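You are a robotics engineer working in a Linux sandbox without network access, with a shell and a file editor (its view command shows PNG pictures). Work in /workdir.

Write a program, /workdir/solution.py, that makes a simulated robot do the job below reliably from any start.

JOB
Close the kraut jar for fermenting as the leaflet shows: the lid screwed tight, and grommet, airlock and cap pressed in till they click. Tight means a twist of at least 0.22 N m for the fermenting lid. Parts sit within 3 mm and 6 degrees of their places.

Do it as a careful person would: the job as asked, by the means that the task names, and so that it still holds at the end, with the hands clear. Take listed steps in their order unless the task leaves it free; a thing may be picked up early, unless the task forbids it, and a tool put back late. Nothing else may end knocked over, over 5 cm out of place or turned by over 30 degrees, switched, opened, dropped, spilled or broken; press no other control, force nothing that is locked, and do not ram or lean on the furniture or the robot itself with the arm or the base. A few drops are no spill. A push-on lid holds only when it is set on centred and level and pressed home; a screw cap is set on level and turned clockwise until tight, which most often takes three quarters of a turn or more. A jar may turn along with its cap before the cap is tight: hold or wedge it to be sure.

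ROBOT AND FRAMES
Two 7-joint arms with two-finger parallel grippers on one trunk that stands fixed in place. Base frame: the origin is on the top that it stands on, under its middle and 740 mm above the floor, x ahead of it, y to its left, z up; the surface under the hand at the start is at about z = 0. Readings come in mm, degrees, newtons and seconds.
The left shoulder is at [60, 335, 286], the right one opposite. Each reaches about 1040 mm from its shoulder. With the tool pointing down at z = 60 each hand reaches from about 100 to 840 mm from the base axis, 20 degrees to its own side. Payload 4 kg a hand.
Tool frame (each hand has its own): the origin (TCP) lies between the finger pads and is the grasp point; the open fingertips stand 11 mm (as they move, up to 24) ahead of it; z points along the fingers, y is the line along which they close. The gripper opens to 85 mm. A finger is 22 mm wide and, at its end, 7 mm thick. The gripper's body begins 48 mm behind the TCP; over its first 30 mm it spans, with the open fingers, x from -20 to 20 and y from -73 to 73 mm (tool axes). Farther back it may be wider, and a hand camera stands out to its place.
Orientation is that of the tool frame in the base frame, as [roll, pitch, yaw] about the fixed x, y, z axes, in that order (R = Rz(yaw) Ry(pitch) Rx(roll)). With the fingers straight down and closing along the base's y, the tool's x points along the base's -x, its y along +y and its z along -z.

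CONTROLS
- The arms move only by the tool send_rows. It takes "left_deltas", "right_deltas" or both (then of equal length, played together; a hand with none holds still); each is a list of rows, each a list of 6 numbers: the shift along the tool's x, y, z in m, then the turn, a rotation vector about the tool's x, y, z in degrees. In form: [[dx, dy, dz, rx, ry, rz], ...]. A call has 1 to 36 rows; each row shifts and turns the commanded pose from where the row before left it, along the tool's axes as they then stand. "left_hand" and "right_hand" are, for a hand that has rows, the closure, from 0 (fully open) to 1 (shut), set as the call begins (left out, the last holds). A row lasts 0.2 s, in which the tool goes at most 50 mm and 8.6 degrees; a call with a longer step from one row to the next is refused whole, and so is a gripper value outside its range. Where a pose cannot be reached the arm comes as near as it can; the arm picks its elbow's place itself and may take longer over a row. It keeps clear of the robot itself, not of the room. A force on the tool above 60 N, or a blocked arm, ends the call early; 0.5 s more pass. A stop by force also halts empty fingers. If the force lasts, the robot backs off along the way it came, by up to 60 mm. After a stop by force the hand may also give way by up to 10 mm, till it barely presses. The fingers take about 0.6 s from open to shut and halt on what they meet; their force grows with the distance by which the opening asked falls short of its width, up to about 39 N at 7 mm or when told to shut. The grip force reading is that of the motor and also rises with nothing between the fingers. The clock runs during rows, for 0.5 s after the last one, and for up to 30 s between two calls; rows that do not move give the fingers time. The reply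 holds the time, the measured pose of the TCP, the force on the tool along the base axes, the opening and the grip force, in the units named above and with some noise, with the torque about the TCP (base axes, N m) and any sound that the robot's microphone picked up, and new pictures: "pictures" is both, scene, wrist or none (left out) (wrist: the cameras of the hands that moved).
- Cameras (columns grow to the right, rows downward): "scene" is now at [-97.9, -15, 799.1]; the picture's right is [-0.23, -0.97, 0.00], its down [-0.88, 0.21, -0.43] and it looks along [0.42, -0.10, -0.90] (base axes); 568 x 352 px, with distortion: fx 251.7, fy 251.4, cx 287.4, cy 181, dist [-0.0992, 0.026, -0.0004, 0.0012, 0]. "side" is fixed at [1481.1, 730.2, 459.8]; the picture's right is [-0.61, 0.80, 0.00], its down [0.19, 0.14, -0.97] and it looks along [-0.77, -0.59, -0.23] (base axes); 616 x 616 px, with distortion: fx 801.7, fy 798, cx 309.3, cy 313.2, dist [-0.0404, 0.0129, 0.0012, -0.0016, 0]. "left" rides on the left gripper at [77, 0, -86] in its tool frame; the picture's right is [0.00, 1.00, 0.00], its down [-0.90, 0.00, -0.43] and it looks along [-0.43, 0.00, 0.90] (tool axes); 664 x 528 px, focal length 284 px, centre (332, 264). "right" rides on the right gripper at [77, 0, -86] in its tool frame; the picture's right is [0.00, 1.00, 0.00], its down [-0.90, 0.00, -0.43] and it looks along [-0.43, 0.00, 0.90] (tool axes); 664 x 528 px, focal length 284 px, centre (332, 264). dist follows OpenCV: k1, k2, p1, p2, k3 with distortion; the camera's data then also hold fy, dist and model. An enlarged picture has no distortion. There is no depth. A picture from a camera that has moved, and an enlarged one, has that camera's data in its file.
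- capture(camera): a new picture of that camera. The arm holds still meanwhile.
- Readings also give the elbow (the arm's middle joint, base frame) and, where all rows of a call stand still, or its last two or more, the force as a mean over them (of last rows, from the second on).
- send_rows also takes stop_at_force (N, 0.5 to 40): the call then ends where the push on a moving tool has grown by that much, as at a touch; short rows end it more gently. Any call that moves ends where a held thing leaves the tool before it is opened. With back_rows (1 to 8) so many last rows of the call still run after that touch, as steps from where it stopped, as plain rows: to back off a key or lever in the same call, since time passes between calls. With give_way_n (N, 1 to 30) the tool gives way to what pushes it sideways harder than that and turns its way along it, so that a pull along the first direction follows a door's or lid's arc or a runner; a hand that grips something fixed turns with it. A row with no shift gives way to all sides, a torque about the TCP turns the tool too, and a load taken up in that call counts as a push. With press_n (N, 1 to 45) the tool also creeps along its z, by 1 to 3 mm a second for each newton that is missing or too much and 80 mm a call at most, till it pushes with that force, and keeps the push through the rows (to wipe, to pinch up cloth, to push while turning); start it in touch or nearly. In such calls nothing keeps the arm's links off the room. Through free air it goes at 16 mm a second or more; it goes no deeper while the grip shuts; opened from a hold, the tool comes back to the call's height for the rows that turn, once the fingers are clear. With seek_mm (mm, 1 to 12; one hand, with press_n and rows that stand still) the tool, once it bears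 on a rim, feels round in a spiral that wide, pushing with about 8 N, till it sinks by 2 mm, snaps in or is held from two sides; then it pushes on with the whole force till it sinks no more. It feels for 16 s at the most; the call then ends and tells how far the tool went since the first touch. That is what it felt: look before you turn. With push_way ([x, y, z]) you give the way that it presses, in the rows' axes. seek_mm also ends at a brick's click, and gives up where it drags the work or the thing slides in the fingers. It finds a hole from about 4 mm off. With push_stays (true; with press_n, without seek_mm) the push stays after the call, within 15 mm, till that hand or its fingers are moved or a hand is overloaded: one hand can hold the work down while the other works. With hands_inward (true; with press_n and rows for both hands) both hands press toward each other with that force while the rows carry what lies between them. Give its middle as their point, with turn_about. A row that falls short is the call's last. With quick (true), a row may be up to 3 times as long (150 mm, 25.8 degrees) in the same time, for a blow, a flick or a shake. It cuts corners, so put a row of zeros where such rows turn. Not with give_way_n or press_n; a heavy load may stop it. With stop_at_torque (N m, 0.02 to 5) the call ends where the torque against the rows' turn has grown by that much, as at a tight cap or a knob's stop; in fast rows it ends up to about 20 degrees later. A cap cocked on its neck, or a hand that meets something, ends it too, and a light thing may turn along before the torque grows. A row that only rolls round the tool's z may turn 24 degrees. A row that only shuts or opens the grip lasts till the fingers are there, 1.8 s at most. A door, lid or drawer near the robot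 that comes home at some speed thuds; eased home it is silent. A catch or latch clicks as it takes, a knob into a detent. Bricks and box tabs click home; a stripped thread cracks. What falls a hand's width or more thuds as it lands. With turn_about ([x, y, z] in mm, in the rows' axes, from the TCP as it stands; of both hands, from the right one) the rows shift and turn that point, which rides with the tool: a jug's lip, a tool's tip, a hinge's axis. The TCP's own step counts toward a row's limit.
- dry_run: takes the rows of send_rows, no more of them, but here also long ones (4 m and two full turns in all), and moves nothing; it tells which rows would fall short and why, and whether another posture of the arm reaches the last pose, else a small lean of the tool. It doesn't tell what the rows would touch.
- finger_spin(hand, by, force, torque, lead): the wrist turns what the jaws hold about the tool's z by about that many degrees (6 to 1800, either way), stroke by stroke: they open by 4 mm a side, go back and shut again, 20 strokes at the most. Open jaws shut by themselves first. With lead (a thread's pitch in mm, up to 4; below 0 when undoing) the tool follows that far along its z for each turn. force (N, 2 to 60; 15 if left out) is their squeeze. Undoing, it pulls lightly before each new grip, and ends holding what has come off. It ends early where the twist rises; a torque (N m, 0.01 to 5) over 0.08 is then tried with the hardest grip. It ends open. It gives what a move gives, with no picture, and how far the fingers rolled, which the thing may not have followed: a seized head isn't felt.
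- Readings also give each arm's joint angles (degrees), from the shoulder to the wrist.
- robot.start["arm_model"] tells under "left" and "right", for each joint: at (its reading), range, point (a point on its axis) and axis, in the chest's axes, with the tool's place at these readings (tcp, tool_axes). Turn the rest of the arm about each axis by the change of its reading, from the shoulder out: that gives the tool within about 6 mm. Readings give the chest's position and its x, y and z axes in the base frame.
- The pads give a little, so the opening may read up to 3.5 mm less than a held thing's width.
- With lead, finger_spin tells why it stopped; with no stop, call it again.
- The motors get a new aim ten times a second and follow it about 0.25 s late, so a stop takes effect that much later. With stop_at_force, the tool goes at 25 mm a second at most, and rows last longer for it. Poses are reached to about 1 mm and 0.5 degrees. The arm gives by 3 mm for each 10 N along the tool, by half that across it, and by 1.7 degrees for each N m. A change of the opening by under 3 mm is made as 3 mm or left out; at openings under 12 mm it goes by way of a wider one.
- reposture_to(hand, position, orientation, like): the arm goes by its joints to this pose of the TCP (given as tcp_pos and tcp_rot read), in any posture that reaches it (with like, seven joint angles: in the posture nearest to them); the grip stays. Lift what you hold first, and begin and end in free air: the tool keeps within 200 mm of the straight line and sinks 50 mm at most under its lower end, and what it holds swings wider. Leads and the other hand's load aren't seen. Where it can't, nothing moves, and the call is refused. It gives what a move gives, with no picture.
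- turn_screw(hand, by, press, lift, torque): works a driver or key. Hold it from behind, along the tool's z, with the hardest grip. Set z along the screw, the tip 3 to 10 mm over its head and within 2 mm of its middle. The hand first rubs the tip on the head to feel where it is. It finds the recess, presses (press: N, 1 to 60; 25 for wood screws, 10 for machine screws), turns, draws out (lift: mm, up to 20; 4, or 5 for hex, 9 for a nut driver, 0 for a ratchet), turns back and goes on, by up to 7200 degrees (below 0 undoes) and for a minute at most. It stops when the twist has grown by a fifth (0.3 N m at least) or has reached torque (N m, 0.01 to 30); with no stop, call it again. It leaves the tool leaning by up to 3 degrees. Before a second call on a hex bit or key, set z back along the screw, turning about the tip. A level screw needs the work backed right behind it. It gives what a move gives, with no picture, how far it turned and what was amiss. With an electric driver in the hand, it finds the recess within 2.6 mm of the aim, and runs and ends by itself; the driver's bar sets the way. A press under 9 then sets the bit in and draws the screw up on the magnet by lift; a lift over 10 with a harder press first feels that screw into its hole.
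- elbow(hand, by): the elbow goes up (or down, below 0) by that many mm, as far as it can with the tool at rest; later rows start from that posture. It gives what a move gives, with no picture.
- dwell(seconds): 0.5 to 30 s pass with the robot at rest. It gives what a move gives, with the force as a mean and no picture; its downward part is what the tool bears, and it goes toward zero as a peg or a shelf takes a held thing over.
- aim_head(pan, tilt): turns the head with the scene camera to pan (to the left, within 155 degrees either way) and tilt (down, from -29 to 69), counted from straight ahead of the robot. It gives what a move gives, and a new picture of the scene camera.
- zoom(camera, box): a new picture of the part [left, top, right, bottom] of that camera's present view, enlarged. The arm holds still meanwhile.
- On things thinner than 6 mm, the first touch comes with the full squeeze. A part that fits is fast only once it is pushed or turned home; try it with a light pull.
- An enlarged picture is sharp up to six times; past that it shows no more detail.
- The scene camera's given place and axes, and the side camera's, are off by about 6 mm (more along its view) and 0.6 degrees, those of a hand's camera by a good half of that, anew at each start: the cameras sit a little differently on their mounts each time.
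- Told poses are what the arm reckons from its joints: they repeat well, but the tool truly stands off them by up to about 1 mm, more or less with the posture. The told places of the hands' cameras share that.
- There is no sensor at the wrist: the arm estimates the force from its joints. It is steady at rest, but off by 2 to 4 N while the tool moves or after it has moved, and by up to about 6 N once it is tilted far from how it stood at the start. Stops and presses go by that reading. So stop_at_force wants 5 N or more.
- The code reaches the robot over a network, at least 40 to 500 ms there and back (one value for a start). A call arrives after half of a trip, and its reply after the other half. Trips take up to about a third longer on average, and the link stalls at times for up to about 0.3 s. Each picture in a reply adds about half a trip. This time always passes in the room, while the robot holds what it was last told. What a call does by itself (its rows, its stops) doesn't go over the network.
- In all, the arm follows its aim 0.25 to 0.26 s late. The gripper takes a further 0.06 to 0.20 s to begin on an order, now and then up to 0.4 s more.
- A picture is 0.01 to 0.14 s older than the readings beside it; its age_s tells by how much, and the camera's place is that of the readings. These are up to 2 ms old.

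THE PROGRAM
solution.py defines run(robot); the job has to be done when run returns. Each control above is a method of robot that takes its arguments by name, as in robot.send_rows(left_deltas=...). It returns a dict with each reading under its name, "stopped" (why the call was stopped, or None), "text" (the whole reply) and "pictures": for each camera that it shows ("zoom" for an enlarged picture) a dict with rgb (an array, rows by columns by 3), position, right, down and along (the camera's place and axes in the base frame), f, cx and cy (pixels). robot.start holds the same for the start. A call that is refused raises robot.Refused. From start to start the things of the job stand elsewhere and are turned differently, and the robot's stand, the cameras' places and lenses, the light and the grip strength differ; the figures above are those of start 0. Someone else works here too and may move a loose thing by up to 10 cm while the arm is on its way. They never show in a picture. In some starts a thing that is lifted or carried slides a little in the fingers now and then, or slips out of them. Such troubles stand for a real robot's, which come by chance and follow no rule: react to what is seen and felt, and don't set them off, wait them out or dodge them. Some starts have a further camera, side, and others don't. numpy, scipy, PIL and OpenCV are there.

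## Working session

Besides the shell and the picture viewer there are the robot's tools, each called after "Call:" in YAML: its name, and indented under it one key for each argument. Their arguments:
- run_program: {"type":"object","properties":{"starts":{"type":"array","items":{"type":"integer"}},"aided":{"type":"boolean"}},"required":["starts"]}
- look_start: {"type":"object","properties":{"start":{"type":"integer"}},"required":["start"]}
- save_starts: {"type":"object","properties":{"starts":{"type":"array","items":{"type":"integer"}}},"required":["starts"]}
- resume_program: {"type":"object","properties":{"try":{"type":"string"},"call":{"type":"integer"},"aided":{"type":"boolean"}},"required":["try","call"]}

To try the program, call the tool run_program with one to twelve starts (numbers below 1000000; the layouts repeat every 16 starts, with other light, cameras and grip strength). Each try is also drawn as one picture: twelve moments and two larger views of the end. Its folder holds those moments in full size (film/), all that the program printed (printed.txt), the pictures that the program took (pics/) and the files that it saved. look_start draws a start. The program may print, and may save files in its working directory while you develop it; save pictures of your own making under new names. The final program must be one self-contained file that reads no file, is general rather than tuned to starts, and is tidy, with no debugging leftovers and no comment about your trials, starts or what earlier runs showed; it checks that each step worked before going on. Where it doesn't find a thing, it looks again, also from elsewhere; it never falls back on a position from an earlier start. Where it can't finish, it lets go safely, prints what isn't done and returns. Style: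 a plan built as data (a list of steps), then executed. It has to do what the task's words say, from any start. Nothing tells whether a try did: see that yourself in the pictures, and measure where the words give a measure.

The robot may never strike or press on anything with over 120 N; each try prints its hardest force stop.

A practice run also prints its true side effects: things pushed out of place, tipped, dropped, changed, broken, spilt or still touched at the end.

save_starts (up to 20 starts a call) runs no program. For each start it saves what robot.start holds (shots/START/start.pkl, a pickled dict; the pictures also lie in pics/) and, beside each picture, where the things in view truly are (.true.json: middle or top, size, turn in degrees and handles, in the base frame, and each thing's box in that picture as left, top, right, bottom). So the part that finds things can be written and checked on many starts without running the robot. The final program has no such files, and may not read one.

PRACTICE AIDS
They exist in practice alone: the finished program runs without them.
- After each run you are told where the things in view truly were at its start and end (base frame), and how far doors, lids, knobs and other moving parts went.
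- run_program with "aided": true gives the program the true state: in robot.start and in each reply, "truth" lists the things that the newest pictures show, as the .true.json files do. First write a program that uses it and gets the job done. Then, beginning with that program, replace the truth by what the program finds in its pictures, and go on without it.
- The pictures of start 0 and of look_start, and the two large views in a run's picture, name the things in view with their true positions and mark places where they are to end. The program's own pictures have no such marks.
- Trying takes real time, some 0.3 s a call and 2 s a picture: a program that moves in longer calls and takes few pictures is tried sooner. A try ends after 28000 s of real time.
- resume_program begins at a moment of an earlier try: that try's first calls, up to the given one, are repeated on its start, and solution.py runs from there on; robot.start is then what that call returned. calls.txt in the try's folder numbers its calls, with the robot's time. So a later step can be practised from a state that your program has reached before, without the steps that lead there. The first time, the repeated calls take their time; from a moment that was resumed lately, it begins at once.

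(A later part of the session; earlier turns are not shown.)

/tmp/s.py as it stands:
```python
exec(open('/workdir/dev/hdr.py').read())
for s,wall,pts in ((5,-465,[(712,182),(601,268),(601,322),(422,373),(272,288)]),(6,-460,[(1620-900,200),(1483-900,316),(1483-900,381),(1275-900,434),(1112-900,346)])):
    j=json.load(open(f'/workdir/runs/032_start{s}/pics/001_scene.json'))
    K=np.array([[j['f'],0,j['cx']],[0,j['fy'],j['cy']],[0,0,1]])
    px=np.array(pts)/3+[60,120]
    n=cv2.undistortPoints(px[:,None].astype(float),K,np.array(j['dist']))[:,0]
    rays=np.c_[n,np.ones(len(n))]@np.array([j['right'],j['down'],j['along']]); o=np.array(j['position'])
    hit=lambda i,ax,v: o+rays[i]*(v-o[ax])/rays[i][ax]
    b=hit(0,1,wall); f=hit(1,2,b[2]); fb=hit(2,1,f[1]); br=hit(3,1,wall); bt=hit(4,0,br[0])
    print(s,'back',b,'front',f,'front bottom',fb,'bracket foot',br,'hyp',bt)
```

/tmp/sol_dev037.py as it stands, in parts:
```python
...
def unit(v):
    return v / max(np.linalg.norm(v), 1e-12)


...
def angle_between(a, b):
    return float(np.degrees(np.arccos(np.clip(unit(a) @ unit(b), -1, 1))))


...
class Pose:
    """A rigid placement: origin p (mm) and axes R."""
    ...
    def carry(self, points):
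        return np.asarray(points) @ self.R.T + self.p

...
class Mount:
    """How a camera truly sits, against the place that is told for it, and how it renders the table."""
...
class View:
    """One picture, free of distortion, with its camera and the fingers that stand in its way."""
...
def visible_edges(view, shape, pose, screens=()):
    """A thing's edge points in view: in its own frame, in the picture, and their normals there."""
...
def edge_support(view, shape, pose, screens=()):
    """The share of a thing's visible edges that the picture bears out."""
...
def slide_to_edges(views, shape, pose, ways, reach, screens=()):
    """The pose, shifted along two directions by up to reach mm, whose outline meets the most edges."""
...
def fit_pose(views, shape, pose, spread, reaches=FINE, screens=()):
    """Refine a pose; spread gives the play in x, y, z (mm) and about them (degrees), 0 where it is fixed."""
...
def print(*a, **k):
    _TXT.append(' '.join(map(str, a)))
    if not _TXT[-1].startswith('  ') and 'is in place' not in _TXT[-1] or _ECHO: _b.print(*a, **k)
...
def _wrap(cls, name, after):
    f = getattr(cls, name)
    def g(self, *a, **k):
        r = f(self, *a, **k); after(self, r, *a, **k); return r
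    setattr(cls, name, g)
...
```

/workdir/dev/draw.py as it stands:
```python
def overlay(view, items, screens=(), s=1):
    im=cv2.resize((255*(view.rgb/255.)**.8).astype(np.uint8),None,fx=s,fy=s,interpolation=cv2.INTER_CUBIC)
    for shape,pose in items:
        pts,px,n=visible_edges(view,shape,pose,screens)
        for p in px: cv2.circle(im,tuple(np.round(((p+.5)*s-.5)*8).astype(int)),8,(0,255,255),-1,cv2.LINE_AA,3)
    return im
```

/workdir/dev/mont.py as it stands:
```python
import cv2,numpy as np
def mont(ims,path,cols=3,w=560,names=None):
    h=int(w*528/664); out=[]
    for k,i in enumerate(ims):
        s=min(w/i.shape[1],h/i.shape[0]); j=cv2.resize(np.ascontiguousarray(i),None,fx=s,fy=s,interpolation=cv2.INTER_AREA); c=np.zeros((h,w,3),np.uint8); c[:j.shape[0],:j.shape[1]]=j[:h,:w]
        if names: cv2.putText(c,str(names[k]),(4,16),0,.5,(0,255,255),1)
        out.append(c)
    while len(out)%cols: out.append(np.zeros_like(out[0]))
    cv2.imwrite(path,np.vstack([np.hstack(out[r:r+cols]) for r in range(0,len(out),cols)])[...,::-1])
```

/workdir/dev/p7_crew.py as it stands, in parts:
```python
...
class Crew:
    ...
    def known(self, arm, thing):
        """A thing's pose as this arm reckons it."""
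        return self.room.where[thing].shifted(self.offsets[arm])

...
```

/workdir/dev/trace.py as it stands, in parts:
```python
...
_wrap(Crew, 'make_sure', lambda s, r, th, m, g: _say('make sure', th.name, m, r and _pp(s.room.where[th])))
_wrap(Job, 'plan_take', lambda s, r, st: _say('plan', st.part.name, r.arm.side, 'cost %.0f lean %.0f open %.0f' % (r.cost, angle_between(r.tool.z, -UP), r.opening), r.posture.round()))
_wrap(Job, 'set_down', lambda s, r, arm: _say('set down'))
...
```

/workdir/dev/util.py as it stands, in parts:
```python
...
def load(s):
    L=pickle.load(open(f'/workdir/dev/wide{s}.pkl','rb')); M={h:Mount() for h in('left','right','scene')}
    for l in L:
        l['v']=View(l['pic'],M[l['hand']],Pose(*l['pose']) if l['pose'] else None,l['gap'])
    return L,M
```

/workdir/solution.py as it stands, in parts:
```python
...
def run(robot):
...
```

```bash
cd /workdir/dev
cat replay.py pics.py; ls ../runs/044_start104/pics | tail -12
```

```text
"""replay.py RUN [last_call] : rerun the run's own solution.py on its recorded replies; saves measurement records to /tmp/meas_RUN.pkl-like overlays"""
import sys,pickle,glob,cv2,numpy as np
run_dir=glob.glob('/workdir/runs/%s*'%sys.argv[1])[0]
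import os; src=open('/workdir/solution.py' if os.environ.get('NEW') else run_dir+'/solution.py').read()
exec(src); exec(open('/workdir/dev/draw.py').read()); exec(open('/workdir/dev/mont.py').read())
LOG=pickle.load(open(run_dir+'/rec.pkl','rb')); LAST=int(sys.argv[2]) if len(sys.argv)>2 else len(LOG); FIRST=int(sys.argv[3]) if len(sys.argv)>3 else 0
FILES=[f for f in sorted(glob.glob(run_dir+'/pics/*.png'),key=lambda f:int(f.split('/')[-1].split('_')[0])) if '/000_' not in f]
def unpack(r,first=False):
    return dict(r,pictures={k:dict(p,rgb=cv2.imread(run_dir+'/pics/000_%s.png'%k if first else FILES.pop(0))[...,::-1].copy()) for k,p in r['pictures'].items()})
class End(BaseException): pass
class Fake:
    replay=True
    class Refused(Exception): pass
    def __init__(s): s.start=unpack(LOG[0][2],True); s.i=0
    def __getattr__(s,name):
        def f(**k):
            s.i+=1
            if s.i>=min(LAST+1,len(LOG)): raise End
            n,_,r=LOG[s.i]
            if n!=name: print('DIVERGED',s.i,n,name); raise End
            if isinstance(r,str): raise s.Refused(r)
            return unpack(r)
        return f
F=Fake(); SHOTS={}; _match=match
def match(view,thing,pose,screens=()):
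    r=_match(view,thing,pose,screens)
    if view.f>400 and F.i>=FIRST: SHOTS[id(view)]=(F.i,view,thing,pose,screens,r)
    return r
try: run(F)
except End: pass
S=list(SHOTS.values())
for k in range(0,len(S),12):
    mont([overlay(v,[(t.shape,p)],sc) for i,v,t,p,sc,r in S[k:k+12]],'/tmp/r%d.png'%(k//12),4,480,['#%d %s %.2f sup %.2f'%(i,t.name,r,edge_support(v,t.shape,p,sc)) for i,v,t,p,sc,r in S[k:k+12]])
print(len(S),'overlays')
import glob,cv2,sys
sys.path.insert(0,'/workdir/dev')
from mont import mont
d=glob.glob('/workdir/runs/%s*'%sys.argv[1])[0]
f=[x for n in sys.argv[2:] for x in sorted(glob.glob(d+'/pics/%03d_*.png'%int(n)))]
mont([cv2.imread(x)[...,::-1] for x in f],'/tmp/m.png',2 if len(f) in(2,4) else 3,480,[x.split('/')[-1] for x in f])
352_zoom.json
352_zoom.png
355_zoom.json
355_zoom.png
365_zoom.json
365_zoom.png
367_zoom.json
367_zoom.png
382_zoom.json
382_zoom.png
384_zoom.json
384_zoom.png
```

```bash
cd /workdir/dev; cat > /tmp/dump.py <<'E'
"""dump.py RUN: replay and pickle the state at each measure / measure_in_hand / insert"""
import sys,pickle,glob,cv2,numpy as np,os
run_dir=glob.glob('/workdir/runs/%s*'%sys.argv[1])[0]
exec(open(run_dir+'/solution.py').read())
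LOG=pickle.load(open(run_dir+'/rec.pkl','rb'))
FILES=[f for f in sorted(glob.glob(run_dir+'/pics/*.png'),key=lambda f:int(f.split('/')[-1].split('_')[0])) if '/000_' not in f]
LASTPIC=[None]
def unpack(r,first=False):
    out={}
    for k,p in r['pictures'].items():
        f=run_dir+'/pics/000_%s.png'%k if first else FILES.pop(0); LASTPIC[0]=(f,p)
        out[k]=dict(p,rgb=cv2.imread(f)[...,::-1].copy())
    return dict(r,pictures=out)
class End(BaseException): pass
class Fake:
    class Refused(Exception): pass
    def __init__(s): s.start=unpack(LOG[0][2],True); s.i=0
    def __getattr__(s,name):
        def f(**k):
            s.i+=1
            if s.i>=len(LOG): raise End
            n,_,r=LOG[s.i]
            if n!=name: sys.stderr.write('DIVERGED %s %d\n'%(run_dir,s.i)); raise End
            if isinstance(r,str): raise s.Refused(r)
            return unpack(r)
        return f
F=Fake(); OUT=[]
pr=lambda p:None if p is None else (p.p.copy(),p.R.copy())
def snap(kind,s,arm,th,score):
    OUT.append(dict(i=F.i,kind=kind,thing=th.name,side=arm.side,pic=LASTPIC[0],error=arm.mount.error.copy(),rgb=arm.mount.table_rgb,tool=pr(arm.pose),gap=arm.gap,held=pr(arm.held),part=arm.part and arm.part.name,score=score,known={t.name:pr(s.known(arm,t)) for t in s.room.where}))
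_wrap(Crew,'measure',lambda s,r,arm,th:snap('measure',s,arm,th,r))
_wrap(Crew,'measure_in_hand',lambda s,r,arm:snap('hand',s,arm,arm.part,r))
_wrap(Crew,'inspect',lambda s,r,part,*a:snap('inspect',s,s.active,part,r))
try: run(F)
except End: pass
pickle.dump(OUT,open('/tmp/dump_%s.pkl'%run_dir.split('/')[-1],'wb'))
E
ls -d ../runs/044* ../runs/037* | xargs -n1 basename | grep -v "044_start98\|037_start116\|037_start98" | (time OMP_NUM_THREADS=1 xargs -P2 -I{} sh -c 'python /tmp/dump.py {} >/dev/null') 2>&1 | tail; ls /tmp/dump_*
```

```text
real	7m39.866s
user	14m36.708s
sys	0m10.917s
/tmp/dump_037_start103.pkl
/tmp/dump_037_start104.pkl
/tmp/dump_037_start106.pkl
/tmp/dump_037_start112.pkl
/tmp/dump_037_start113.pkl
/tmp/dump_037_start114.pkl
/tmp/dump_037_start115.pkl
/tmp/dump_037_start99.pkl
/tmp/dump_044_start104.pkl
/tmp/dump_044_start115.pkl
/tmp/dump_044_start116.pkl
/tmp/dump_044_start117.pkl
/tmp/dump_044_start118.pkl
/tmp/dump_044_start119.pkl
/tmp/dump_044_start120.pkl
```

```bash
cd /workdir/dev; cat hdr.py draw.py mont.py; cat > /tmp/cap1.py <<'E'
import sys,pickle,glob
exec(open('/workdir/dev/hdr.py').read())
for f in ('draw','mont'): exec(open('/workdir/dev/%s.py'%f).read())
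np.set_printoptions(precision=2,suppress=True)
def mkview(e):
    m=Mount(); m.error=e['error']; m.table_rgb=e['rgb']; f,p=e['pic']
    return View(dict(p,rgb=cv2.imread(f)[...,::-1].copy()),m,Pose(*e['tool']),e['gap'])
ims=[];lab=[]
for f in sorted(glob.glob('/tmp/dump_*.pkl')):
    D=pickle.load(open(f,'rb'))
    i=[k for k,e in enumerate(D) if e['kind']=='measure' and e['part']=='cap' and e['thing']=='cup'][0]
    for e in D[i:i+2]:
        v=mkview(e); cap=v.tool@Pose(*e['held']); cup=Pose(*e['known']['cup'])
        if f[10:-4] in ('044_start104','044_start115','037_start115'):
            ims.append(overlay(v,[(CAP.shape,cap),(CUP.shape,cup)],[(CAP.shape,cap)])); lab.append(f[10:-4]+' %d'%e['i'])
mont(ims,'/tmp/m.png',2,640,lab)
E
python /tmp/cap1.py
```

```text
exec('\n'.join(open(f'/workdir/dev/{f}.py').read() for f in 'p0_head p1_geom p2_shapes p2b_parts p3_view p4_find p5_arm p6_room draw mont util'.split()))
SHAPES={t.name:t.shape for t in ON_TABLE+(JAR,)}
def overlay(view, items, screens=(), s=1):
    im=cv2.resize((255*(view.rgb/255.)**.8).astype(np.uint8),None,fx=s,fy=s,interpolation=cv2.INTER_CUBIC)
    for shape,pose in items:
        pts,px,n=visible_edges(view,shape,pose,screens)
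        for p in px: cv2.circle(im,tuple(np.round(((p+.5)*s-.5)*8).astype(int)),8,(0,255,255),-1,cv2.LINE_AA,3)
    return im
import cv2,numpy as np
def mont(ims,path,cols=3,w=560,names=None):
    h=int(w*528/664); out=[]
    for k,i in enumerate(ims):
        s=min(w/i.shape[1],h/i.shape[0]); j=cv2.resize(np.ascontiguousarray(i),None,fx=s,fy=s,interpolation=cv2.INTER_AREA); c=np.zeros((h,w,3),np.uint8); c[:j.shape[0],:j.shape[1]]=j[:h,:w]
        if names: cv2.putText(c,str(names[k]),(4,16),0,.5,(0,255,255),1)
        out.append(c)
    while len(out)%cols: out.append(np.zeros_like(out[0]))
    cv2.imwrite(path,np.vstack([np.hstack(out[r:r+cols]) for r in range(0,len(out),cols)])[...,::-1])
```

View /tmp/m.png

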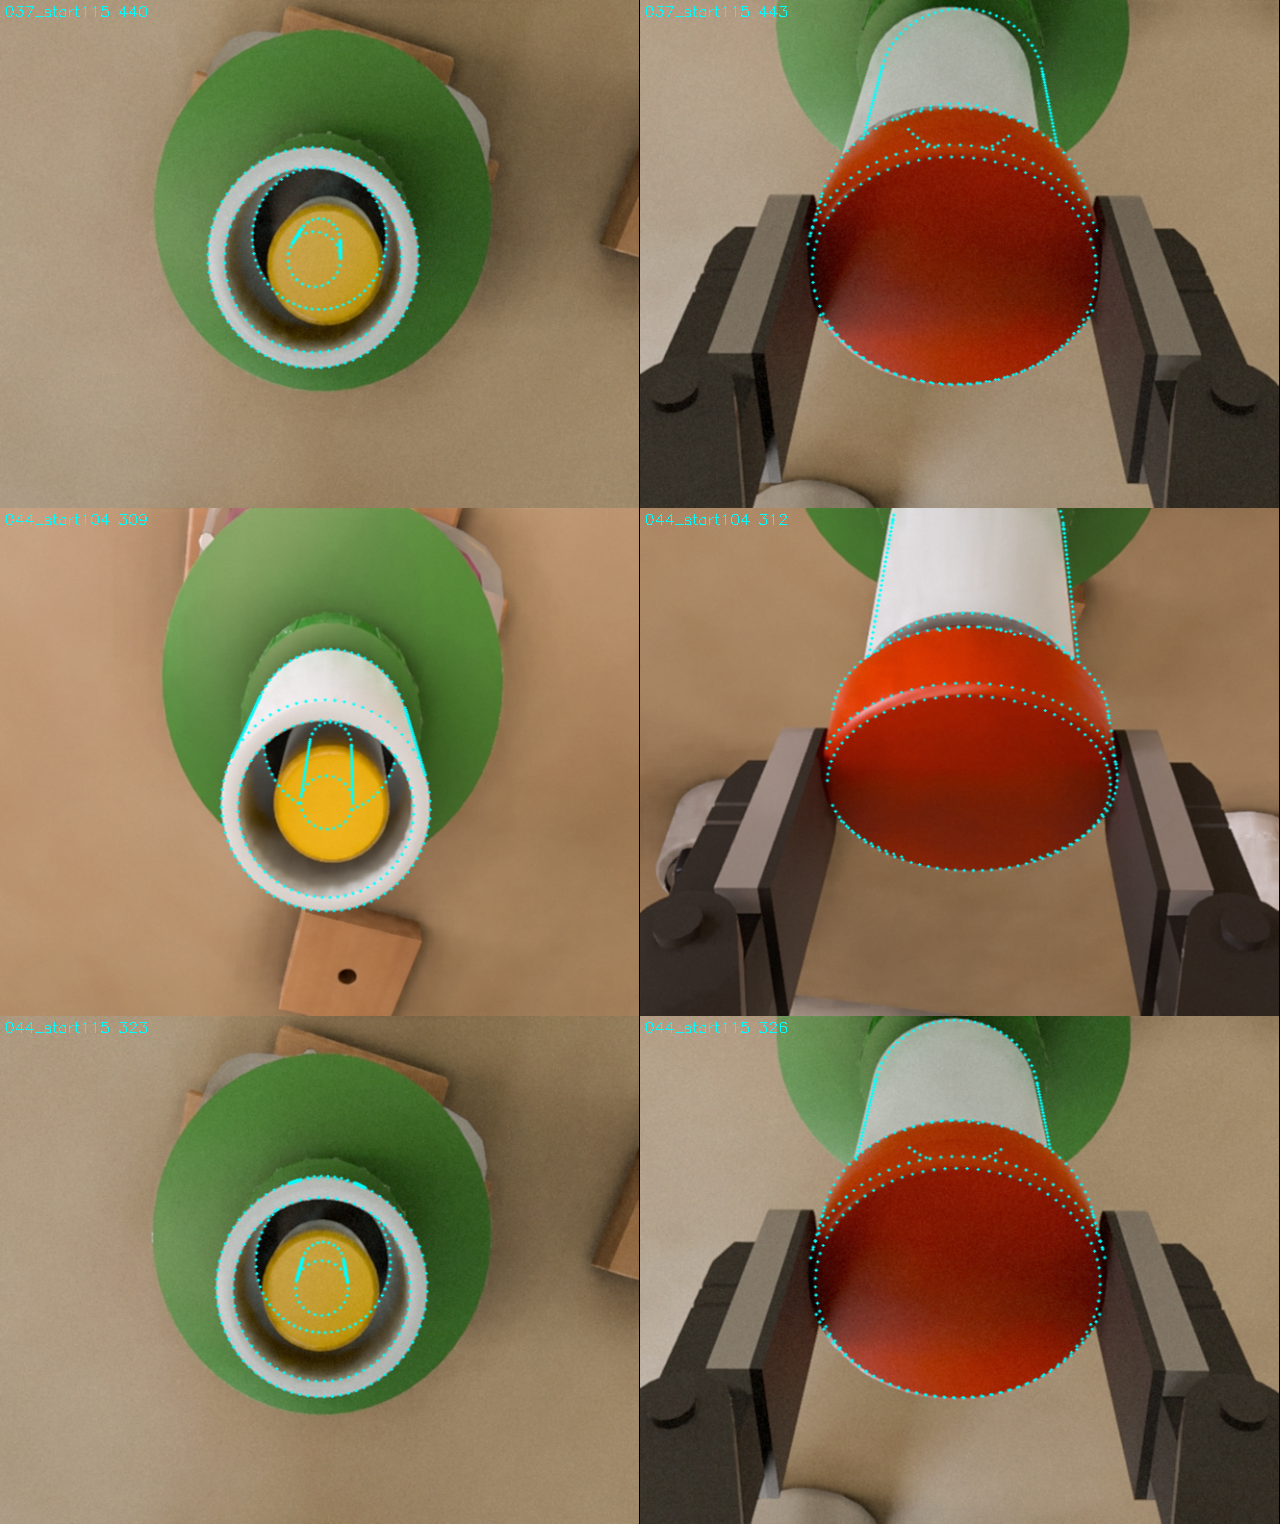

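```bash
cd /workdir/dev; cat > /tmp/cap2.py <<'E'
import sys,pickle,glob
exec(open('/workdir/dev/hdr.py').read())
np.set_printoptions(precision=1,suppress=True,sign=' ',floatmode='fixed')
T={t.name:t for t in ON_TABLE+(JAR,LEAFLET)}
def mkview(e):
    m=Mount(); m.error=e['error']; m.table_rgb=e['rgb']; f,p=e['pic']
    return View(dict(p,rgb=cv2.imread(f)[...,::-1].copy()),m,Pose(*e['tool']),e['gap'])
for part,onto in (('cap','cup'),('grommet','lid'),('cup','grommet'),('bell','cup')):
  print(part)
  for f in sorted(glob.glob('/tmp/dump_*.pkl')):
    D=pickle.load(open(f,'rb'))
    i=[k for k,e in enumerate(D) if e['kind']=='measure' and e['part']==part and e['thing']==onto][0]
    e=D[i+1]; v=mkview(e); held=v.tool@Pose(*e['held']); seat=Pose(*e['known'][onto]); sh=T[onto].shape
    sc=[(T[part].shape,held)]
    fit=fit_pose([v],sh,slide_to_edges([v],sh,seat,LEVEL,3,sc),(1.5,1.5,0,0,0,0),(1.5,1,.6,.4,.4),sc)
    x=unit(v.tool.R[:,0]*[1,1,0]) if part!='cup' else -unit(v.tool.z*[1,1,0]); A=np.array([x,np.cross(UP,x)])
    top=UP*sh.height
    print(' ',f[10:-4].replace('_start',' '),'n',len(visible_edges(v,sh,fit,sc)[0]),'sup %.2f>%.2f'%(edge_support(v,sh,seat,sc),edge_support(v,sh,fit,sc)),'chg',A@(fit.p-seat.p),'top-base',A@(seat.carry(top)-seat.p),'held-top',A@(held.p-fit.carry(top)))
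E
python /tmp/cap2.py
```

```text
cap
  037 103 n 101 sup 0.89>0.90 chg [ 0.3  0.3] top-base [ 0.1  0.2] held-top [-0.3 -0.1]
  037 104 n 101 sup 0.94>0.96 chg [ 0.0  0.2] top-base [-0.2  0.2] held-top [ 0.4 -0.2]
  037 106 n 104 sup 0.20>0.95 chg [ 0.7  0.7] top-base [ 0.2  0.3] held-top [-0.1 -0.0]
  037 112 n 108 sup 0.48>0.88 chg [ 0.4 -0.5] top-base [ 0.3  0.2] held-top [-0.8  0.2]
  037 113 n 108 sup 0.43>0.84 chg [ 0.4 -0.5] top-base [ 0.1  0.1] held-top [-0.9  0.3]
  037 114 n 97 sup 0.40>0.98 chg [ 0.2 -0.5] top-base [ 0.3  0.2] held-top [-0.8  0.2]
  037 115 n 116 sup 0.33>0.82 chg [ 0.6  3.0] top-base [ 0.4 -0.1] held-top [-1.0 -2.6]
  037 99 n 111 sup 0.33>0.85 chg [ 0.4 -0.7] top-base [ 0.3  0.1] held-top [-0.7  0.9]
  044 104 n 104 sup 0.25>0.96 chg [ 0.2  0.7] top-base [-0.2  0.2] held-top [ 0.2 -0.5]
  044 115 n 105 sup 0.30>0.88 chg [ 0.4  0.6] top-base [-0.3  0.4] held-top [-0.4 -1.4]
  044 116 n 105 sup 0.85>0.81 chg [ 0.3  0.0] top-base [ 0.2  0.5] held-top [-1.0 -0.1]
  044 117 n 114 sup 0.84>0.84 chg [ 0.3 -0.2] top-base [ 0.3 -0.4] held-top [-1.2  1.0]
  044 118 n 104 sup 0.92>0.91 chg [ 0.3 -0.1] top-base [ 0.4 -0.2] held-top [-0.5  0.0]
  044 119 n 108 sup 0.44>0.82 chg [ 0.8  0.3] top-base [ 0.3 -0.1] held-top [-0.5 -0.4]
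  044 120 n 105 sup 0.83>0.93 chg [-0.3 -0.3] top-base [-0.1 -0.2] held-top [ 0.5  0.2]
grommet
  037 103 n 196 sup 0.86>0.87 chg [-0.1  0.2] top-base [-0.0  0.1] held-top [ 0.3  0.3]
  037 104 n 187 sup 0.38>0.85 chg [-0.6  0.8] top-base [ 0.0 -0.0] held-top [ 0.8 -0.3]
  037 106 n 190 sup 0.53>0.88 chg [-0.5  0.5] top-base [-0.1  0.0] held-top [ 1.9 -1.1]
  037 112 n 199 sup 0.37>0.88 chg [-0.3 -0.9] top-base [-0.0  0.0] held-top [ 0.8  0.1]
  037 113 n 200 sup 0.74>0.86 chg [-0.4  0.0] top-base [ 0.0 -0.0] held-top [ 1.0  0.9]
  037 114 n 187 sup 0.75>0.84 chg [-0.4 -0.2] top-base [ 0.0  0.1] held-top [ 0.9  0.3]
  037 115 n 210 sup 0.34>0.90 chg [-0.5  1.5] top-base [ 0.0  0.2] held-top [ 0.5 -0.6]
  037 99 n 211 sup 0.74>0.88 chg [-0.6 -0.1] top-base [-0.1  0.0] held-top [ 1.6  0.5]
  044 104 n 187 sup 0.62>0.82 chg [-0.3  0.3] top-base [ 0.1  0.0] held-top [-0.4 -0.0]
  044 115 n 217 sup 0.51>0.87 chg [-0.7  0.5] top-base [-0.1  0.0] held-top [ 1.2 -0.3]
  044 116 n 196 sup 0.64>0.88 chg [-0.2 -0.5] top-base [-0.1  0.1] held-top [ 1.5 -0.0]
  044 117 n 207 sup 0.86>0.89 chg [-0.3 -0.0] top-base [-0.0 -0.1] held-top [ 1.0 -1.0]
  044 118 n 190 sup 0.70>0.85 chg [-0.3 -0.3] top-base [-0.1 -0.1] held-top [ 0.9 -0.2]
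  044 119 n 200 sup 0.74>0.85 chg [-0.4 -0.2] top-base [ 0.1 -0.1] held-top [-0.8  1.0]
  044 120 n 189 sup 0.80>0.83 chg [-0.3  0.0] top-base [-0.0  0.0] held-top [ 0.8 -0.8]
cup
  037 103 n 36 sup 0.94>1.00 chg [ 0.1  0.3] top-base [ 0.0  0.1] held-top [ 0.1  0.4]
  037 104 n 36 sup 0.27>0.80 chg [-3.3  0.7] top-base [-0.0  0.0] held-top [ 3.7 -0.8]
  037 106 n 38 sup 0.92>1.00 chg [-1.0  0.3] top-base [ 0.2  0.2] held-top [ 0.8 -0.7]
  037 112 n 88 sup 0.68>0.85 chg [ 0.2 -0.3] top-base [ 0.1 -0.1] held-top [-0.7  1.0]
  037 113 n 36 sup 1.00>1.00 chg [-0.6 -0.2] top-base [ 0.2 -0.1] held-top [ 0.5  0.7]
  037 114 n 90 sup 0.55>0.82 chg [-0.6 -0.2] top-base [-0.1  0.1] held-top [ 0.5  0.7]
  037 115 n 98 sup 0.42>0.63 chg [ 0.1  0.9] top-base [-0.1 -0.4] held-top [ 0.2 -0.4]
  037 99 n 95 sup 0.83>0.82 chg [-0.3 -0.1] top-base [ 0.2  0.1] held-top [-0.4 -0.7]
  044 104 n 45 sup 0.77>0.85 chg [ 0.3  0.2] top-base [ 0.0  0.1] held-top [-0.8 -0.8]
  044 115 n 92 sup 0.58>0.77 chg [-0.6  0.1] top-base [-0.2 -0.3] held-top [ 1.2  0.1]
  044 116 n 91 sup 0.73>0.85 chg [-0.3 -0.2] top-base [-0.1  0.2] held-top [ 0.2  0.1]
  044 117 n 102 sup 0.83>0.82 chg [-0.1 -0.1] top-base [-0.1 -0.1] held-top [ 0.3  0.4]
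  044 118 n 54 sup 0.79>0.79 chg [-0.8 -0.0] top-base [ 0.1 -0.0] held-top [-0.4 -0.5]
  044 119 n 35 sup 0.94>1.00 chg [-1.7 -0.0] top-base [-0.0 -0.1] held-top [ 1.2  0.2]
  044 120 n 63 sup 0.51>0.71 chg [-1.6  0.2] top-base [ 0.3  0.2] held-top [ 1.4 -0.0]
bell
  037 103 n 184 sup 0.87>0.88 chg [ 0.1  0.3] top-base [-0.3  0.1] held-top [ 0.5 -0.5]
  037 104 n 185 sup 0.29>0.88 chg [-0.5  1.0] top-base [-0.1  0.4] held-top [ 0.5 -1.2]
  037 106 n 211 sup 0.61>0.89 chg [-0.1  0.4] top-base [-0.5 -0.1] held-top [ 0.9 -0.7]
  037 112 n 185 sup 0.34>0.91 chg [-0.3 -0.8] top-base [-0.3 -0.3] held-top [ 1.0  0.8]
  037 113 n 189 sup 0.30>0.89 chg [ 0.2 -0.5] top-base [-0.1 -0.4] held-top [ 0.8  0.7]
  037 114 n 189 sup 0.89>0.90 chg [ 0.0 -0.0] top-base [-0.1 -0.0] held-top [ 0.3  0.7]
  037 115 n 179 sup 0.33>0.51 chg [-2.2  3.4] top-base [-0.6  0.7] held-top [ 3.4 -4.6]
  037 99 n 186 sup 0.92>0.92 chg [ 0.1  0.0] top-base [-0.0 -0.0] held-top [ 0.4  0.6]
  044 104 n 184 sup 0.29>0.88 chg [-0.2  0.5] top-base [-0.1  0.3] held-top [-0.1 -1.0]
  044 115 n 185 sup 0.61>0.84 chg [ 0.2  0.4] top-base [ 0.3  0.0] held-top [ 0.0 -0.6]
  044 116 n 208 sup 0.85>0.86 chg [ 0.0 -0.2] top-base [-0.4  0.1] held-top [ 0.7 -0.0]
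  044 117 n 220 sup 0.90>0.88 chg [ 0.1 -0.1] top-base [-0.2  0.0] held-top [ 0.2 -0.3]
  044 118 n 191 sup 0.88>0.89 chg [-0.1 -0.1] top-base [-0.3 -0.0] held-top [ 1.3 -0.3]
  044 119 n 190 sup 0.63>0.89 chg [-0.6  0.2] top-base [-0.0 -0.1] held-top [ 1.1 -0.3]
  044 120 n 180 sup 0.84>0.93 chg [-0.0 -0.3] top-base [-0.4  0.1] held-top [ 0.4 -0.1]
```

```bash
cd /workdir/dev; cat > /tmp/aim.py <<'E'
import sys,pickle,glob,numpy as np
from scipy.spatial.transform import Rotation as Ro
np.set_printoptions(precision=1,suppress=True,sign=' ',floatmode='fixed')
rows=[]
for f in sorted(glob.glob('/workdir/runs/044*/rec.pkl')+glob.glob('/workdir/runs/037*/rec.pkl')):
    L=pickle.load(open(f,'rb')); aim={}; err={}
    for i,(n,k,r) in enumerate(L):
        if isinstance(r,str) or n not in('send_rows','reposture_to','finger_spin'): continue
        h=k.get('hand') or ('left' if 'left_deltas' in k else 'right')
        p=np.array(r[h+'_tcp_pos']); R=Ro.from_euler('xyz',r[h+'_tcp_rot'],degrees=True)
        if n=='reposture_to': aim[h]=(np.array(k['position']),Ro.from_euler('xyz',k['orientation'],degrees=True))
        elif n=='send_rows' and aim.get(h):
            a,A=aim[h]
            for d in k[h+'_deltas']: a=a+A.apply(d[:3])*1000; A=A*Ro.from_rotvec(d[3:],degrees=True)
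            aim[h]=(a,A)
            err[i]=(p-a,(R*A.inv()).as_rotvec(degrees=True),bool(r['stopped']),k.get('stop_at_force'),R.apply([0,0,1])[2])
        if r['stopped'] or 'press_n' in k or n=='finger_spin': aim[h]=None
    for i in err:
        if err[i][3]==6 and i-1 in err and i-3 in err and i-4 in err and L[i-2][0]=='zoom' and err[i][4]<-.8:
            rows.append([err[j][0] for j in (i-4,i-3,i-1,i)]+[np.array([err[i][2],0,0])]+[err[j][1] for j in (i-3,i)])
R=np.array(rows); print(len(R))
for name,m in (('free',R[:,4,0]==0),('touch',R[:,4,0]==1)):
    X=R[m]; print(name,len(X),'rms xy at +22,+8,+6,end',[float(np.sqrt((X[:,j,:2]**2).sum(1).mean()).round(2)) for j in range(4)],
      'end-(+8)',np.sqrt(((X[:,3,:2]-X[:,1,:2])**2).sum(1).mean()).round(2),'end-(+6)',np.sqrt(((X[:,3,:2]-X[:,2,:2])**2).sum(1).mean()).round(2),'(+6)-(+8)',np.sqrt(((X[:,2,:2]-X[:,1,:2])**2).sum(1).mean()).round(2), 'rot',np.sqrt((X[:,5:7]**2).sum(2).mean(0)))
for r in R[R[:,4,0]==0][:14]: print(*[x for x in r[:4]])
E
python /tmp/aim.py
```

```text
121
free 51 rms xy at +22,+8,+6,end [0.62, 0.42, 0.48, 0.45] end-(+8) 0.53 end-(+6) 0.54 (+6)-(+8) 0.54 rot [ 0.2  0.2]
touch 70 rms xy at +22,+8,+6,end [0.49, 0.36, 0.45, 0.56] end-(+8) 0.67 end-(+6) 0.63 (+6)-(+8) 0.54 rot [ 0.2  0.3]
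[ 0.1  0.5 -0.1] [-0.7  0.1 -0.5] [ 0.1  0.2 -0.4] [-0.2 -0.0  0.1]
[ 0.3 -0.6  0.1] [-0.1 -0.3  0.1] [-0.3  0.1 -0.0] [-0.1  0.0 -0.3]
[ 0.5 -0.3 -0.4] [-0.3 -0.1 -0.4] [-0.1 -0.3 -0.0] [-0.0 -0.1  0.5]
[ 0.8  0.1 -0.1] [ 0.0  0.0  0.3] [-0.3 -0.1 -0.1] [ 0.0  0.2  1.0]
[ 0.2 -0.0 -0.6] [ 0.2 -0.1 -0.2] [ 0.1 -0.4  0.1] [ 0.1 -0.2  0.9]
[ 0.3 -0.8  0.3] [ 0.3 -0.7 -0.3] [ 0.0  0.5 -0.5] [-0.4  0.4  2.7]
[ 0.1 -0.8  0.2] [-0.4 -0.5  0.1] [ 0.0 -0.2 -0.3] [ 0.1 -0.4 -0.2]
[ 0.2 -0.3 -0.4] [ 0.6  0.2 -0.1] [ 0.1  0.7  0.4] [ 0.0  0.0  2.3]
[-0.1 -0.0 -0.2] [ 0.1  0.4 -0.5] [ 0.2  0.2  0.0] [-0.5 -0.1 -0.3]
[-0.2  0.1  0.2] [-0.2  0.0 -0.6] [-0.1  0.3  0.0] [-0.4 -0.0  0.2]
[-0.2 -0.5 -0.1] [-0.1 -0.2 -0.2] [ 0.2  0.1  0.5] [-0.5 -0.8 -0.4]
[-0.4 -0.7 -0.3] [ 0.6 -0.4 -0.6] [-0.1 -0.3  0.5] [ 0.3 -0.2  0.1]
[ 0.3  0.3 -0.5] [-0.2  0.2  0.0] [ 0.0 -0.2 -0.4] [-0.5  0.5 -0.1]
[-0.1  0.5  0.5] [-0.3  0.0 -0.3] [ 0.1 -0.3  0.5] [ 0.3 -0.8  0.3]
```

```bash
cd /workdir; for d in runs/03[567]* runs/044*; do [ -f $d/trace.txt ] && echo $(basename $d | sed s/_start/_/) $(grep "inspect bell\|plan bell" $d/trace.txt | sed -e 's/.*plan bell \(.\).* lean \([0-9]*\).*/\1\2/' -e 's/.*inspect bell//' -e 's/\[[^]]* \([0-9.]*\) *\] tilt/z \1 tilt/' | tr '\n' ' '); done; cat runs/044_start118/calls.txt | tail -2; ls runs/044_start118
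```

```text
035_100
035_101 r0 0.91 z 185.2 tilt 0.3 from jar [1.3 1. ]
035_105
035_107 l0 0.91 z tilt 0.1 from jar [ 1.3 -1. ]
035_108 r15 0.86 z 185.9 tilt 1.4 from jar [1.7 1.3]
035_109 l0 0.93 z tilt 0.1 from jar [-1.5 1.4]
035_110
035_111 l15 0.84 z 184.5 tilt 0.9 from jar [1.1 0.1]
036_100 l0 0.85 z 185.5 tilt 0.2 from jar [ 0.3 -1.1]
036_102 r15 0.86 z 185.8 tilt 0.1 from jar [ 1.7 -0.8]
036_105 l15 0.82 z 184.9 tilt 0.2 from jar [-0.5 -0.2]
036_110 l0 0.85 z 185.3 tilt 1.5 from jar [ 0.8 -1.2]
036_96 l15 0.86 z 185.7 tilt 0.9 from jar [-0.2 -0.4]
036_97 r15 0.94 z 184.5 tilt 0.2 from jar [ 0.1 -0.9]
036_98
036_99 l15 l15 l15 l15 l15 l15 l15 l15 l15 l15 l15 l15 l15 l15 l15 l15 l15 l15 l15 l15 l15 l15 l15 l15 l15 l15 l15 l15 l15 l15
037_103 r15 0.94 z 184.8 tilt 0.0 from jar [ 0.7 -1.1]
037_104 r15 0.83 z tilt 0.5 from jar [ 1.2 -2. ]
037_106 l0 0.85 z 184.9 tilt 0.3 from jar [-0.1 -1.5]
037_112 l15 0.93 z 185.3 tilt 0.3 from jar [-0.3 -1.1]
037_113 r15 0.85 z 184.9 tilt 0.4 from jar [ 1.9 -0.1]
037_114 r15 0.86 z 185.1 tilt 0.3 from jar [ 0.1 -1.7]
037_115 l15 r15 r0 0.78 z 184.9 tilt 0.5 from jar [ 1.6 -2.2]
037_116
037_98
037_99 l15 0.86 z 184.8 tilt 0.5 from jar [ 0.2 -0.1]
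044_104 r15 0.90 z tilt 0.1 from jar [ 1.2 -1.1]
044_115 l15 0.85 z 183.5 tilt 0.8 from jar [-0.7 -0.1]
044_116 l0 0.83 z 184.9 tilt 0.5 from jar [ 1.2 -1.3]
044_117 r0 0.86 z 184.4 tilt 0.6 from jar [0.8 0.2]
044_118 r15 0.78 z 185.6 tilt 0.2 from jar [-2. 0.6]
044_119 r15 0.90 z 183.1 tilt 0.2 from jar [-0.1 -0.1]
044_120 r15 0.88 z 185.3 tilt 0.4 from jar [ 1.3 -0.3]
044_98
380 766.6 s zoom
381 771.6 s reposture_to
calls.txt
film
film.png
pics
printed.txt
rec.pkl
solution.py
trace.txt
```

```bash
cd /workdir/dev; cat > /tmp/bell.py <<'E'
import sys,pickle,glob
exec(open('/workdir/dev/hdr.py').read())
np.set_printoptions(precision=1,suppress=True,sign=' ',floatmode='fixed')
T={t.name:t for t in ON_TABLE+(JAR,LEAFLET)}
def mkview(e):
    m=Mount(); m.error=e['error']; m.table_rgb=e['rgb']; f,p=e['pic']
    return View(dict(p,rgb=cv2.imread(f)[...,::-1].copy()),m,Pose(*e['tool']),e['gap'])
for part,onto in (('bell','cup'),):
  for f in sorted(glob.glob('/tmp/dump_*.pkl')):
    D=pickle.load(open(f,'rb')); L=pickle.load(open('/workdir/runs/%s/rec.pkl'%f[10:-4],'rb'))
    j=[k for k,e in enumerate(D) if e['kind']=='inspect' and e['thing']==part][0]
    e=D[j-1]; v=mkview(e); held=v.tool@Pose(*e['held']); seat=Pose(*e['known'][onto]); sh=T[onto].shape
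    sc=[(T[part].shape,held)]
    fit=fit_pose([v],sh,slide_to_edges([v],sh,seat,LEVEL,3,sc),(1.5,1.5,0,0,0,0),(1.5,1,.6,.4,.4),sc)
    x=unit(v.tool.R[:,0]*[1,1,0]); A=np.array([x,np.cross(UP,x)]); top=UP*sh.height
    r=L[e['i']+2][2]; h=e['side']; tool=Pose(r[h+'_tcp_pos'],Rotation.from_euler('xyz',r[h+'_tcp_rot'],degrees=True).as_matrix()); rel=tool@Pose(*e['held'])
    d=D[j]; w=mkview(d); bell=Pose(*d['known'][part]); sc=[(BELL.shape,bell)]
    cup=fit_pose([w],sh,Pose(*d['known'][onto]),(1.5,1.5,0,0,0,0),(1.5,1,.6,.4,.4),sc); bell=fit_pose([w],BELL.shape,bell,(1.5,1.5,0,0,0,0),(1.5,1,.6,.4,.4),[(sh,cup)])
    print(' ',f[10:-4].replace('_start',' '),'lean %.0f'%angle_between(tool.z,-UP),'release',A@(rel.carry(UP*16)-fit.carry(top)),'z %.0f'%rel.p[2],'tilt',A@rel.z*57,'landed',A@(bell.carry(UP*32)-cup.carry(top)))
E
python /tmp/bell.py
```

```text
  037 103 lean 16 release [ 0.2 -0.5] z 200 tilt [ 0.0  0.1] landed [ 1.8 -0.4]
  037 104 lean 16 release [ 0.7 -1.1] z 202 tilt [-0.1 -0.1] landed [ 1.0 -1.2]
  037 106 lean 1 release [ 1.0 -0.5] z 201 tilt [-0.1 -0.1] landed [ 0.8 -0.9]
  037 112 lean 15 release [ 0.9  0.8] z 203 tilt [-0.0  0.2] landed [ 1.3  0.8]
  037 113 lean 15 release [ 0.3  1.0] z 201 tilt [ 0.0  0.1] landed [ 1.1  1.2]
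  037 114 lean 13 release [-0.6 -0.3] z 207 tilt [-0.1  0.2] landed [-2.5  0.3]
  037 115 lean 1 release [ 0.2 -2.9] z 202 tilt [ 0.2 -0.2] landed [-0.2  0.3]
  037 99 lean 15 release [-0.1  0.1] z 201 tilt [ 0.0 -0.3] landed [ 0.9 -0.2]
  044 104 lean 16 release [ 0.0 -0.4] z 202 tilt [ 0.1  0.0] landed [ 0.8 -0.8]
  044 115 lean 15 release [-0.7 -0.3] z 200 tilt [ 0.0  0.0] landed [ 0.4 -0.3]
  044 116 lean 1 release [ 0.7 -0.4] z 200 tilt [ 0.1 -0.0] landed [ 1.9 -0.1]
  044 117 lean 1 release [ 0.1  0.1] z 201 tilt [-0.2  0.1] landed [ 1.4 -0.3]
  044 118 lean 12 release [ 0.5 -0.1] z 204 tilt [ 0.0 -0.0] landed [-2.3 -0.3]
  044 119 lean 15 release [ 0.0 -0.5] z 200 tilt [-0.1 -0.1] landed [-0.1 -0.2]
  044 120 lean 16 release [ 0.3  0.4] z 202 tilt [-0.1 -0.1] landed [ 1.4  0.7]
```

```bash
cd /workdir; for d in 037_start114 044_start118 044_start120; do sed -n '/cup is in place/,/bell is in place/p' runs/$d/trace.txt | cut -c1-150; done
```

```text
the cup is in place
  #277 t627 plan bell right cost 28 lean 15 open 40 [59. 35. -0. 96. 16. 58. 52.]
  #281 t635 measure right bell 0.98 [362.6 -13.6   0. ] tilt 0.0 change [1. 1. 0.]
  #284 t641 grip bell 21.2 50.4 [361.2 -11.1  46.6] [ 9.4 -0.1 45.7]
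  #288 t646 in hand bell 0.91 slid [ 0.1 -0.7 -3.6] tipped [ 0.8 -2.3 -0.2] gap 21.2
  #290 t648 measure right cup 0.98 [ 403.5 -107.7  151.2] tilt 0.1 change [-0.2  0.2 -0.1]
  #293 t651 in hand bell 0.92 slid [ 0.1 -0.2 -1.1] tipped [-0.4 -0.2 -0.2] gap 21.2
  #302 t666 inspect bell 0.86 [ 403.8 -110.4  185.1] tilt 0.3 from jar [ 0.1 -1.7]
the bell is in place
the cup is in place
  #312 t657 plan bell right cost 19 lean 15 open 40 [ 64.  24.  -0. 116. -18.  48. -51.]
  #316 t667 measure right bell 0.97 [118.5   7.5   0. ] tilt 0.0 change [1.9 0.4 0. ]
  #319 t673 grip bell 21.2 43.1 [121.7   7.6  46.5] [ 8.9 -0.  45.7]
  #324 t680 in hand bell 0.85 slid [-0.6 -0.2 -2.2] tipped [ 0.1 -3.3 -0. ] gap 21.2
  #326 t681 measure right cup 0.97 [438.   -9.9 150.6] tilt 0.3 change [ 0.1 -0.3  0.2]
  #329 t684 in hand bell 0.92 slid [ 0.4  0.1 -0.6] tipped [-0.4  0.   0. ] gap 21.2
  #338 t698 inspect bell 0.78 [435.8  -8.8 185.6] tilt 0.2 from jar [-2.   0.6]
the bell is in place
the cup is in place
  #331 t705 plan bell right cost 19 lean 15 open 40 [ 15.  38.  -0.  88. -15.  62. -52.]
  #335 t716 measure right bell 0.96 [ 482.4 -126.7    0. ] tilt 0.0 change [-0.3  0.3  0. ]
  #338 t722 grip bell 21.6 43.6 [ 484.1 -128.5   46.2] [ 9.5  0.  45.3]
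  #342 t727 in hand bell 0.95 slid [ 0.4 -0.   0.2] tipped [ 0.2 -0.2 -0. ] gap 21.6
  #344 t729 measure right cup 0.94 [387.3 -60.  150.7] tilt 0.3 change [-0.1  0.2  0.5]
  #347 t732 in hand bell 0.95 slid [-0.3  0.2  0.5] tipped [-0.3  1.   0.1] gap 21.6
  #356 t748 inspect bell 0.88 [389.2 -60.  185.3] tilt 0.4 from jar [ 1.3 -0.3]
the bell is in place
```

```bash
cd /workdir/dev; cat > /tmp/b2.py <<'E'
exec(open('/tmp/cap1.py').read().split('ims=[]')[0])
ims=[];lab=[]
for r in ('037_start114','044_start118','044_start120'):
    D=pickle.load(open('/tmp/dump_%s.pkl'%r,'rb'))
    for e in [e for e in D if e['kind']=='hand' and e['part']=='bell']:
        v=mkview(e); im=overlay(v,[(BELL.shape,v.tool@Pose(*e['held']))]); ims.append(im[60:-60,130:-130]); lab.append(r+' %d'%e['i'])
mont(ims,'/tmp/m.png',3,480,lab)
E
python /tmp/b2.py
```

```text
(no output)
```

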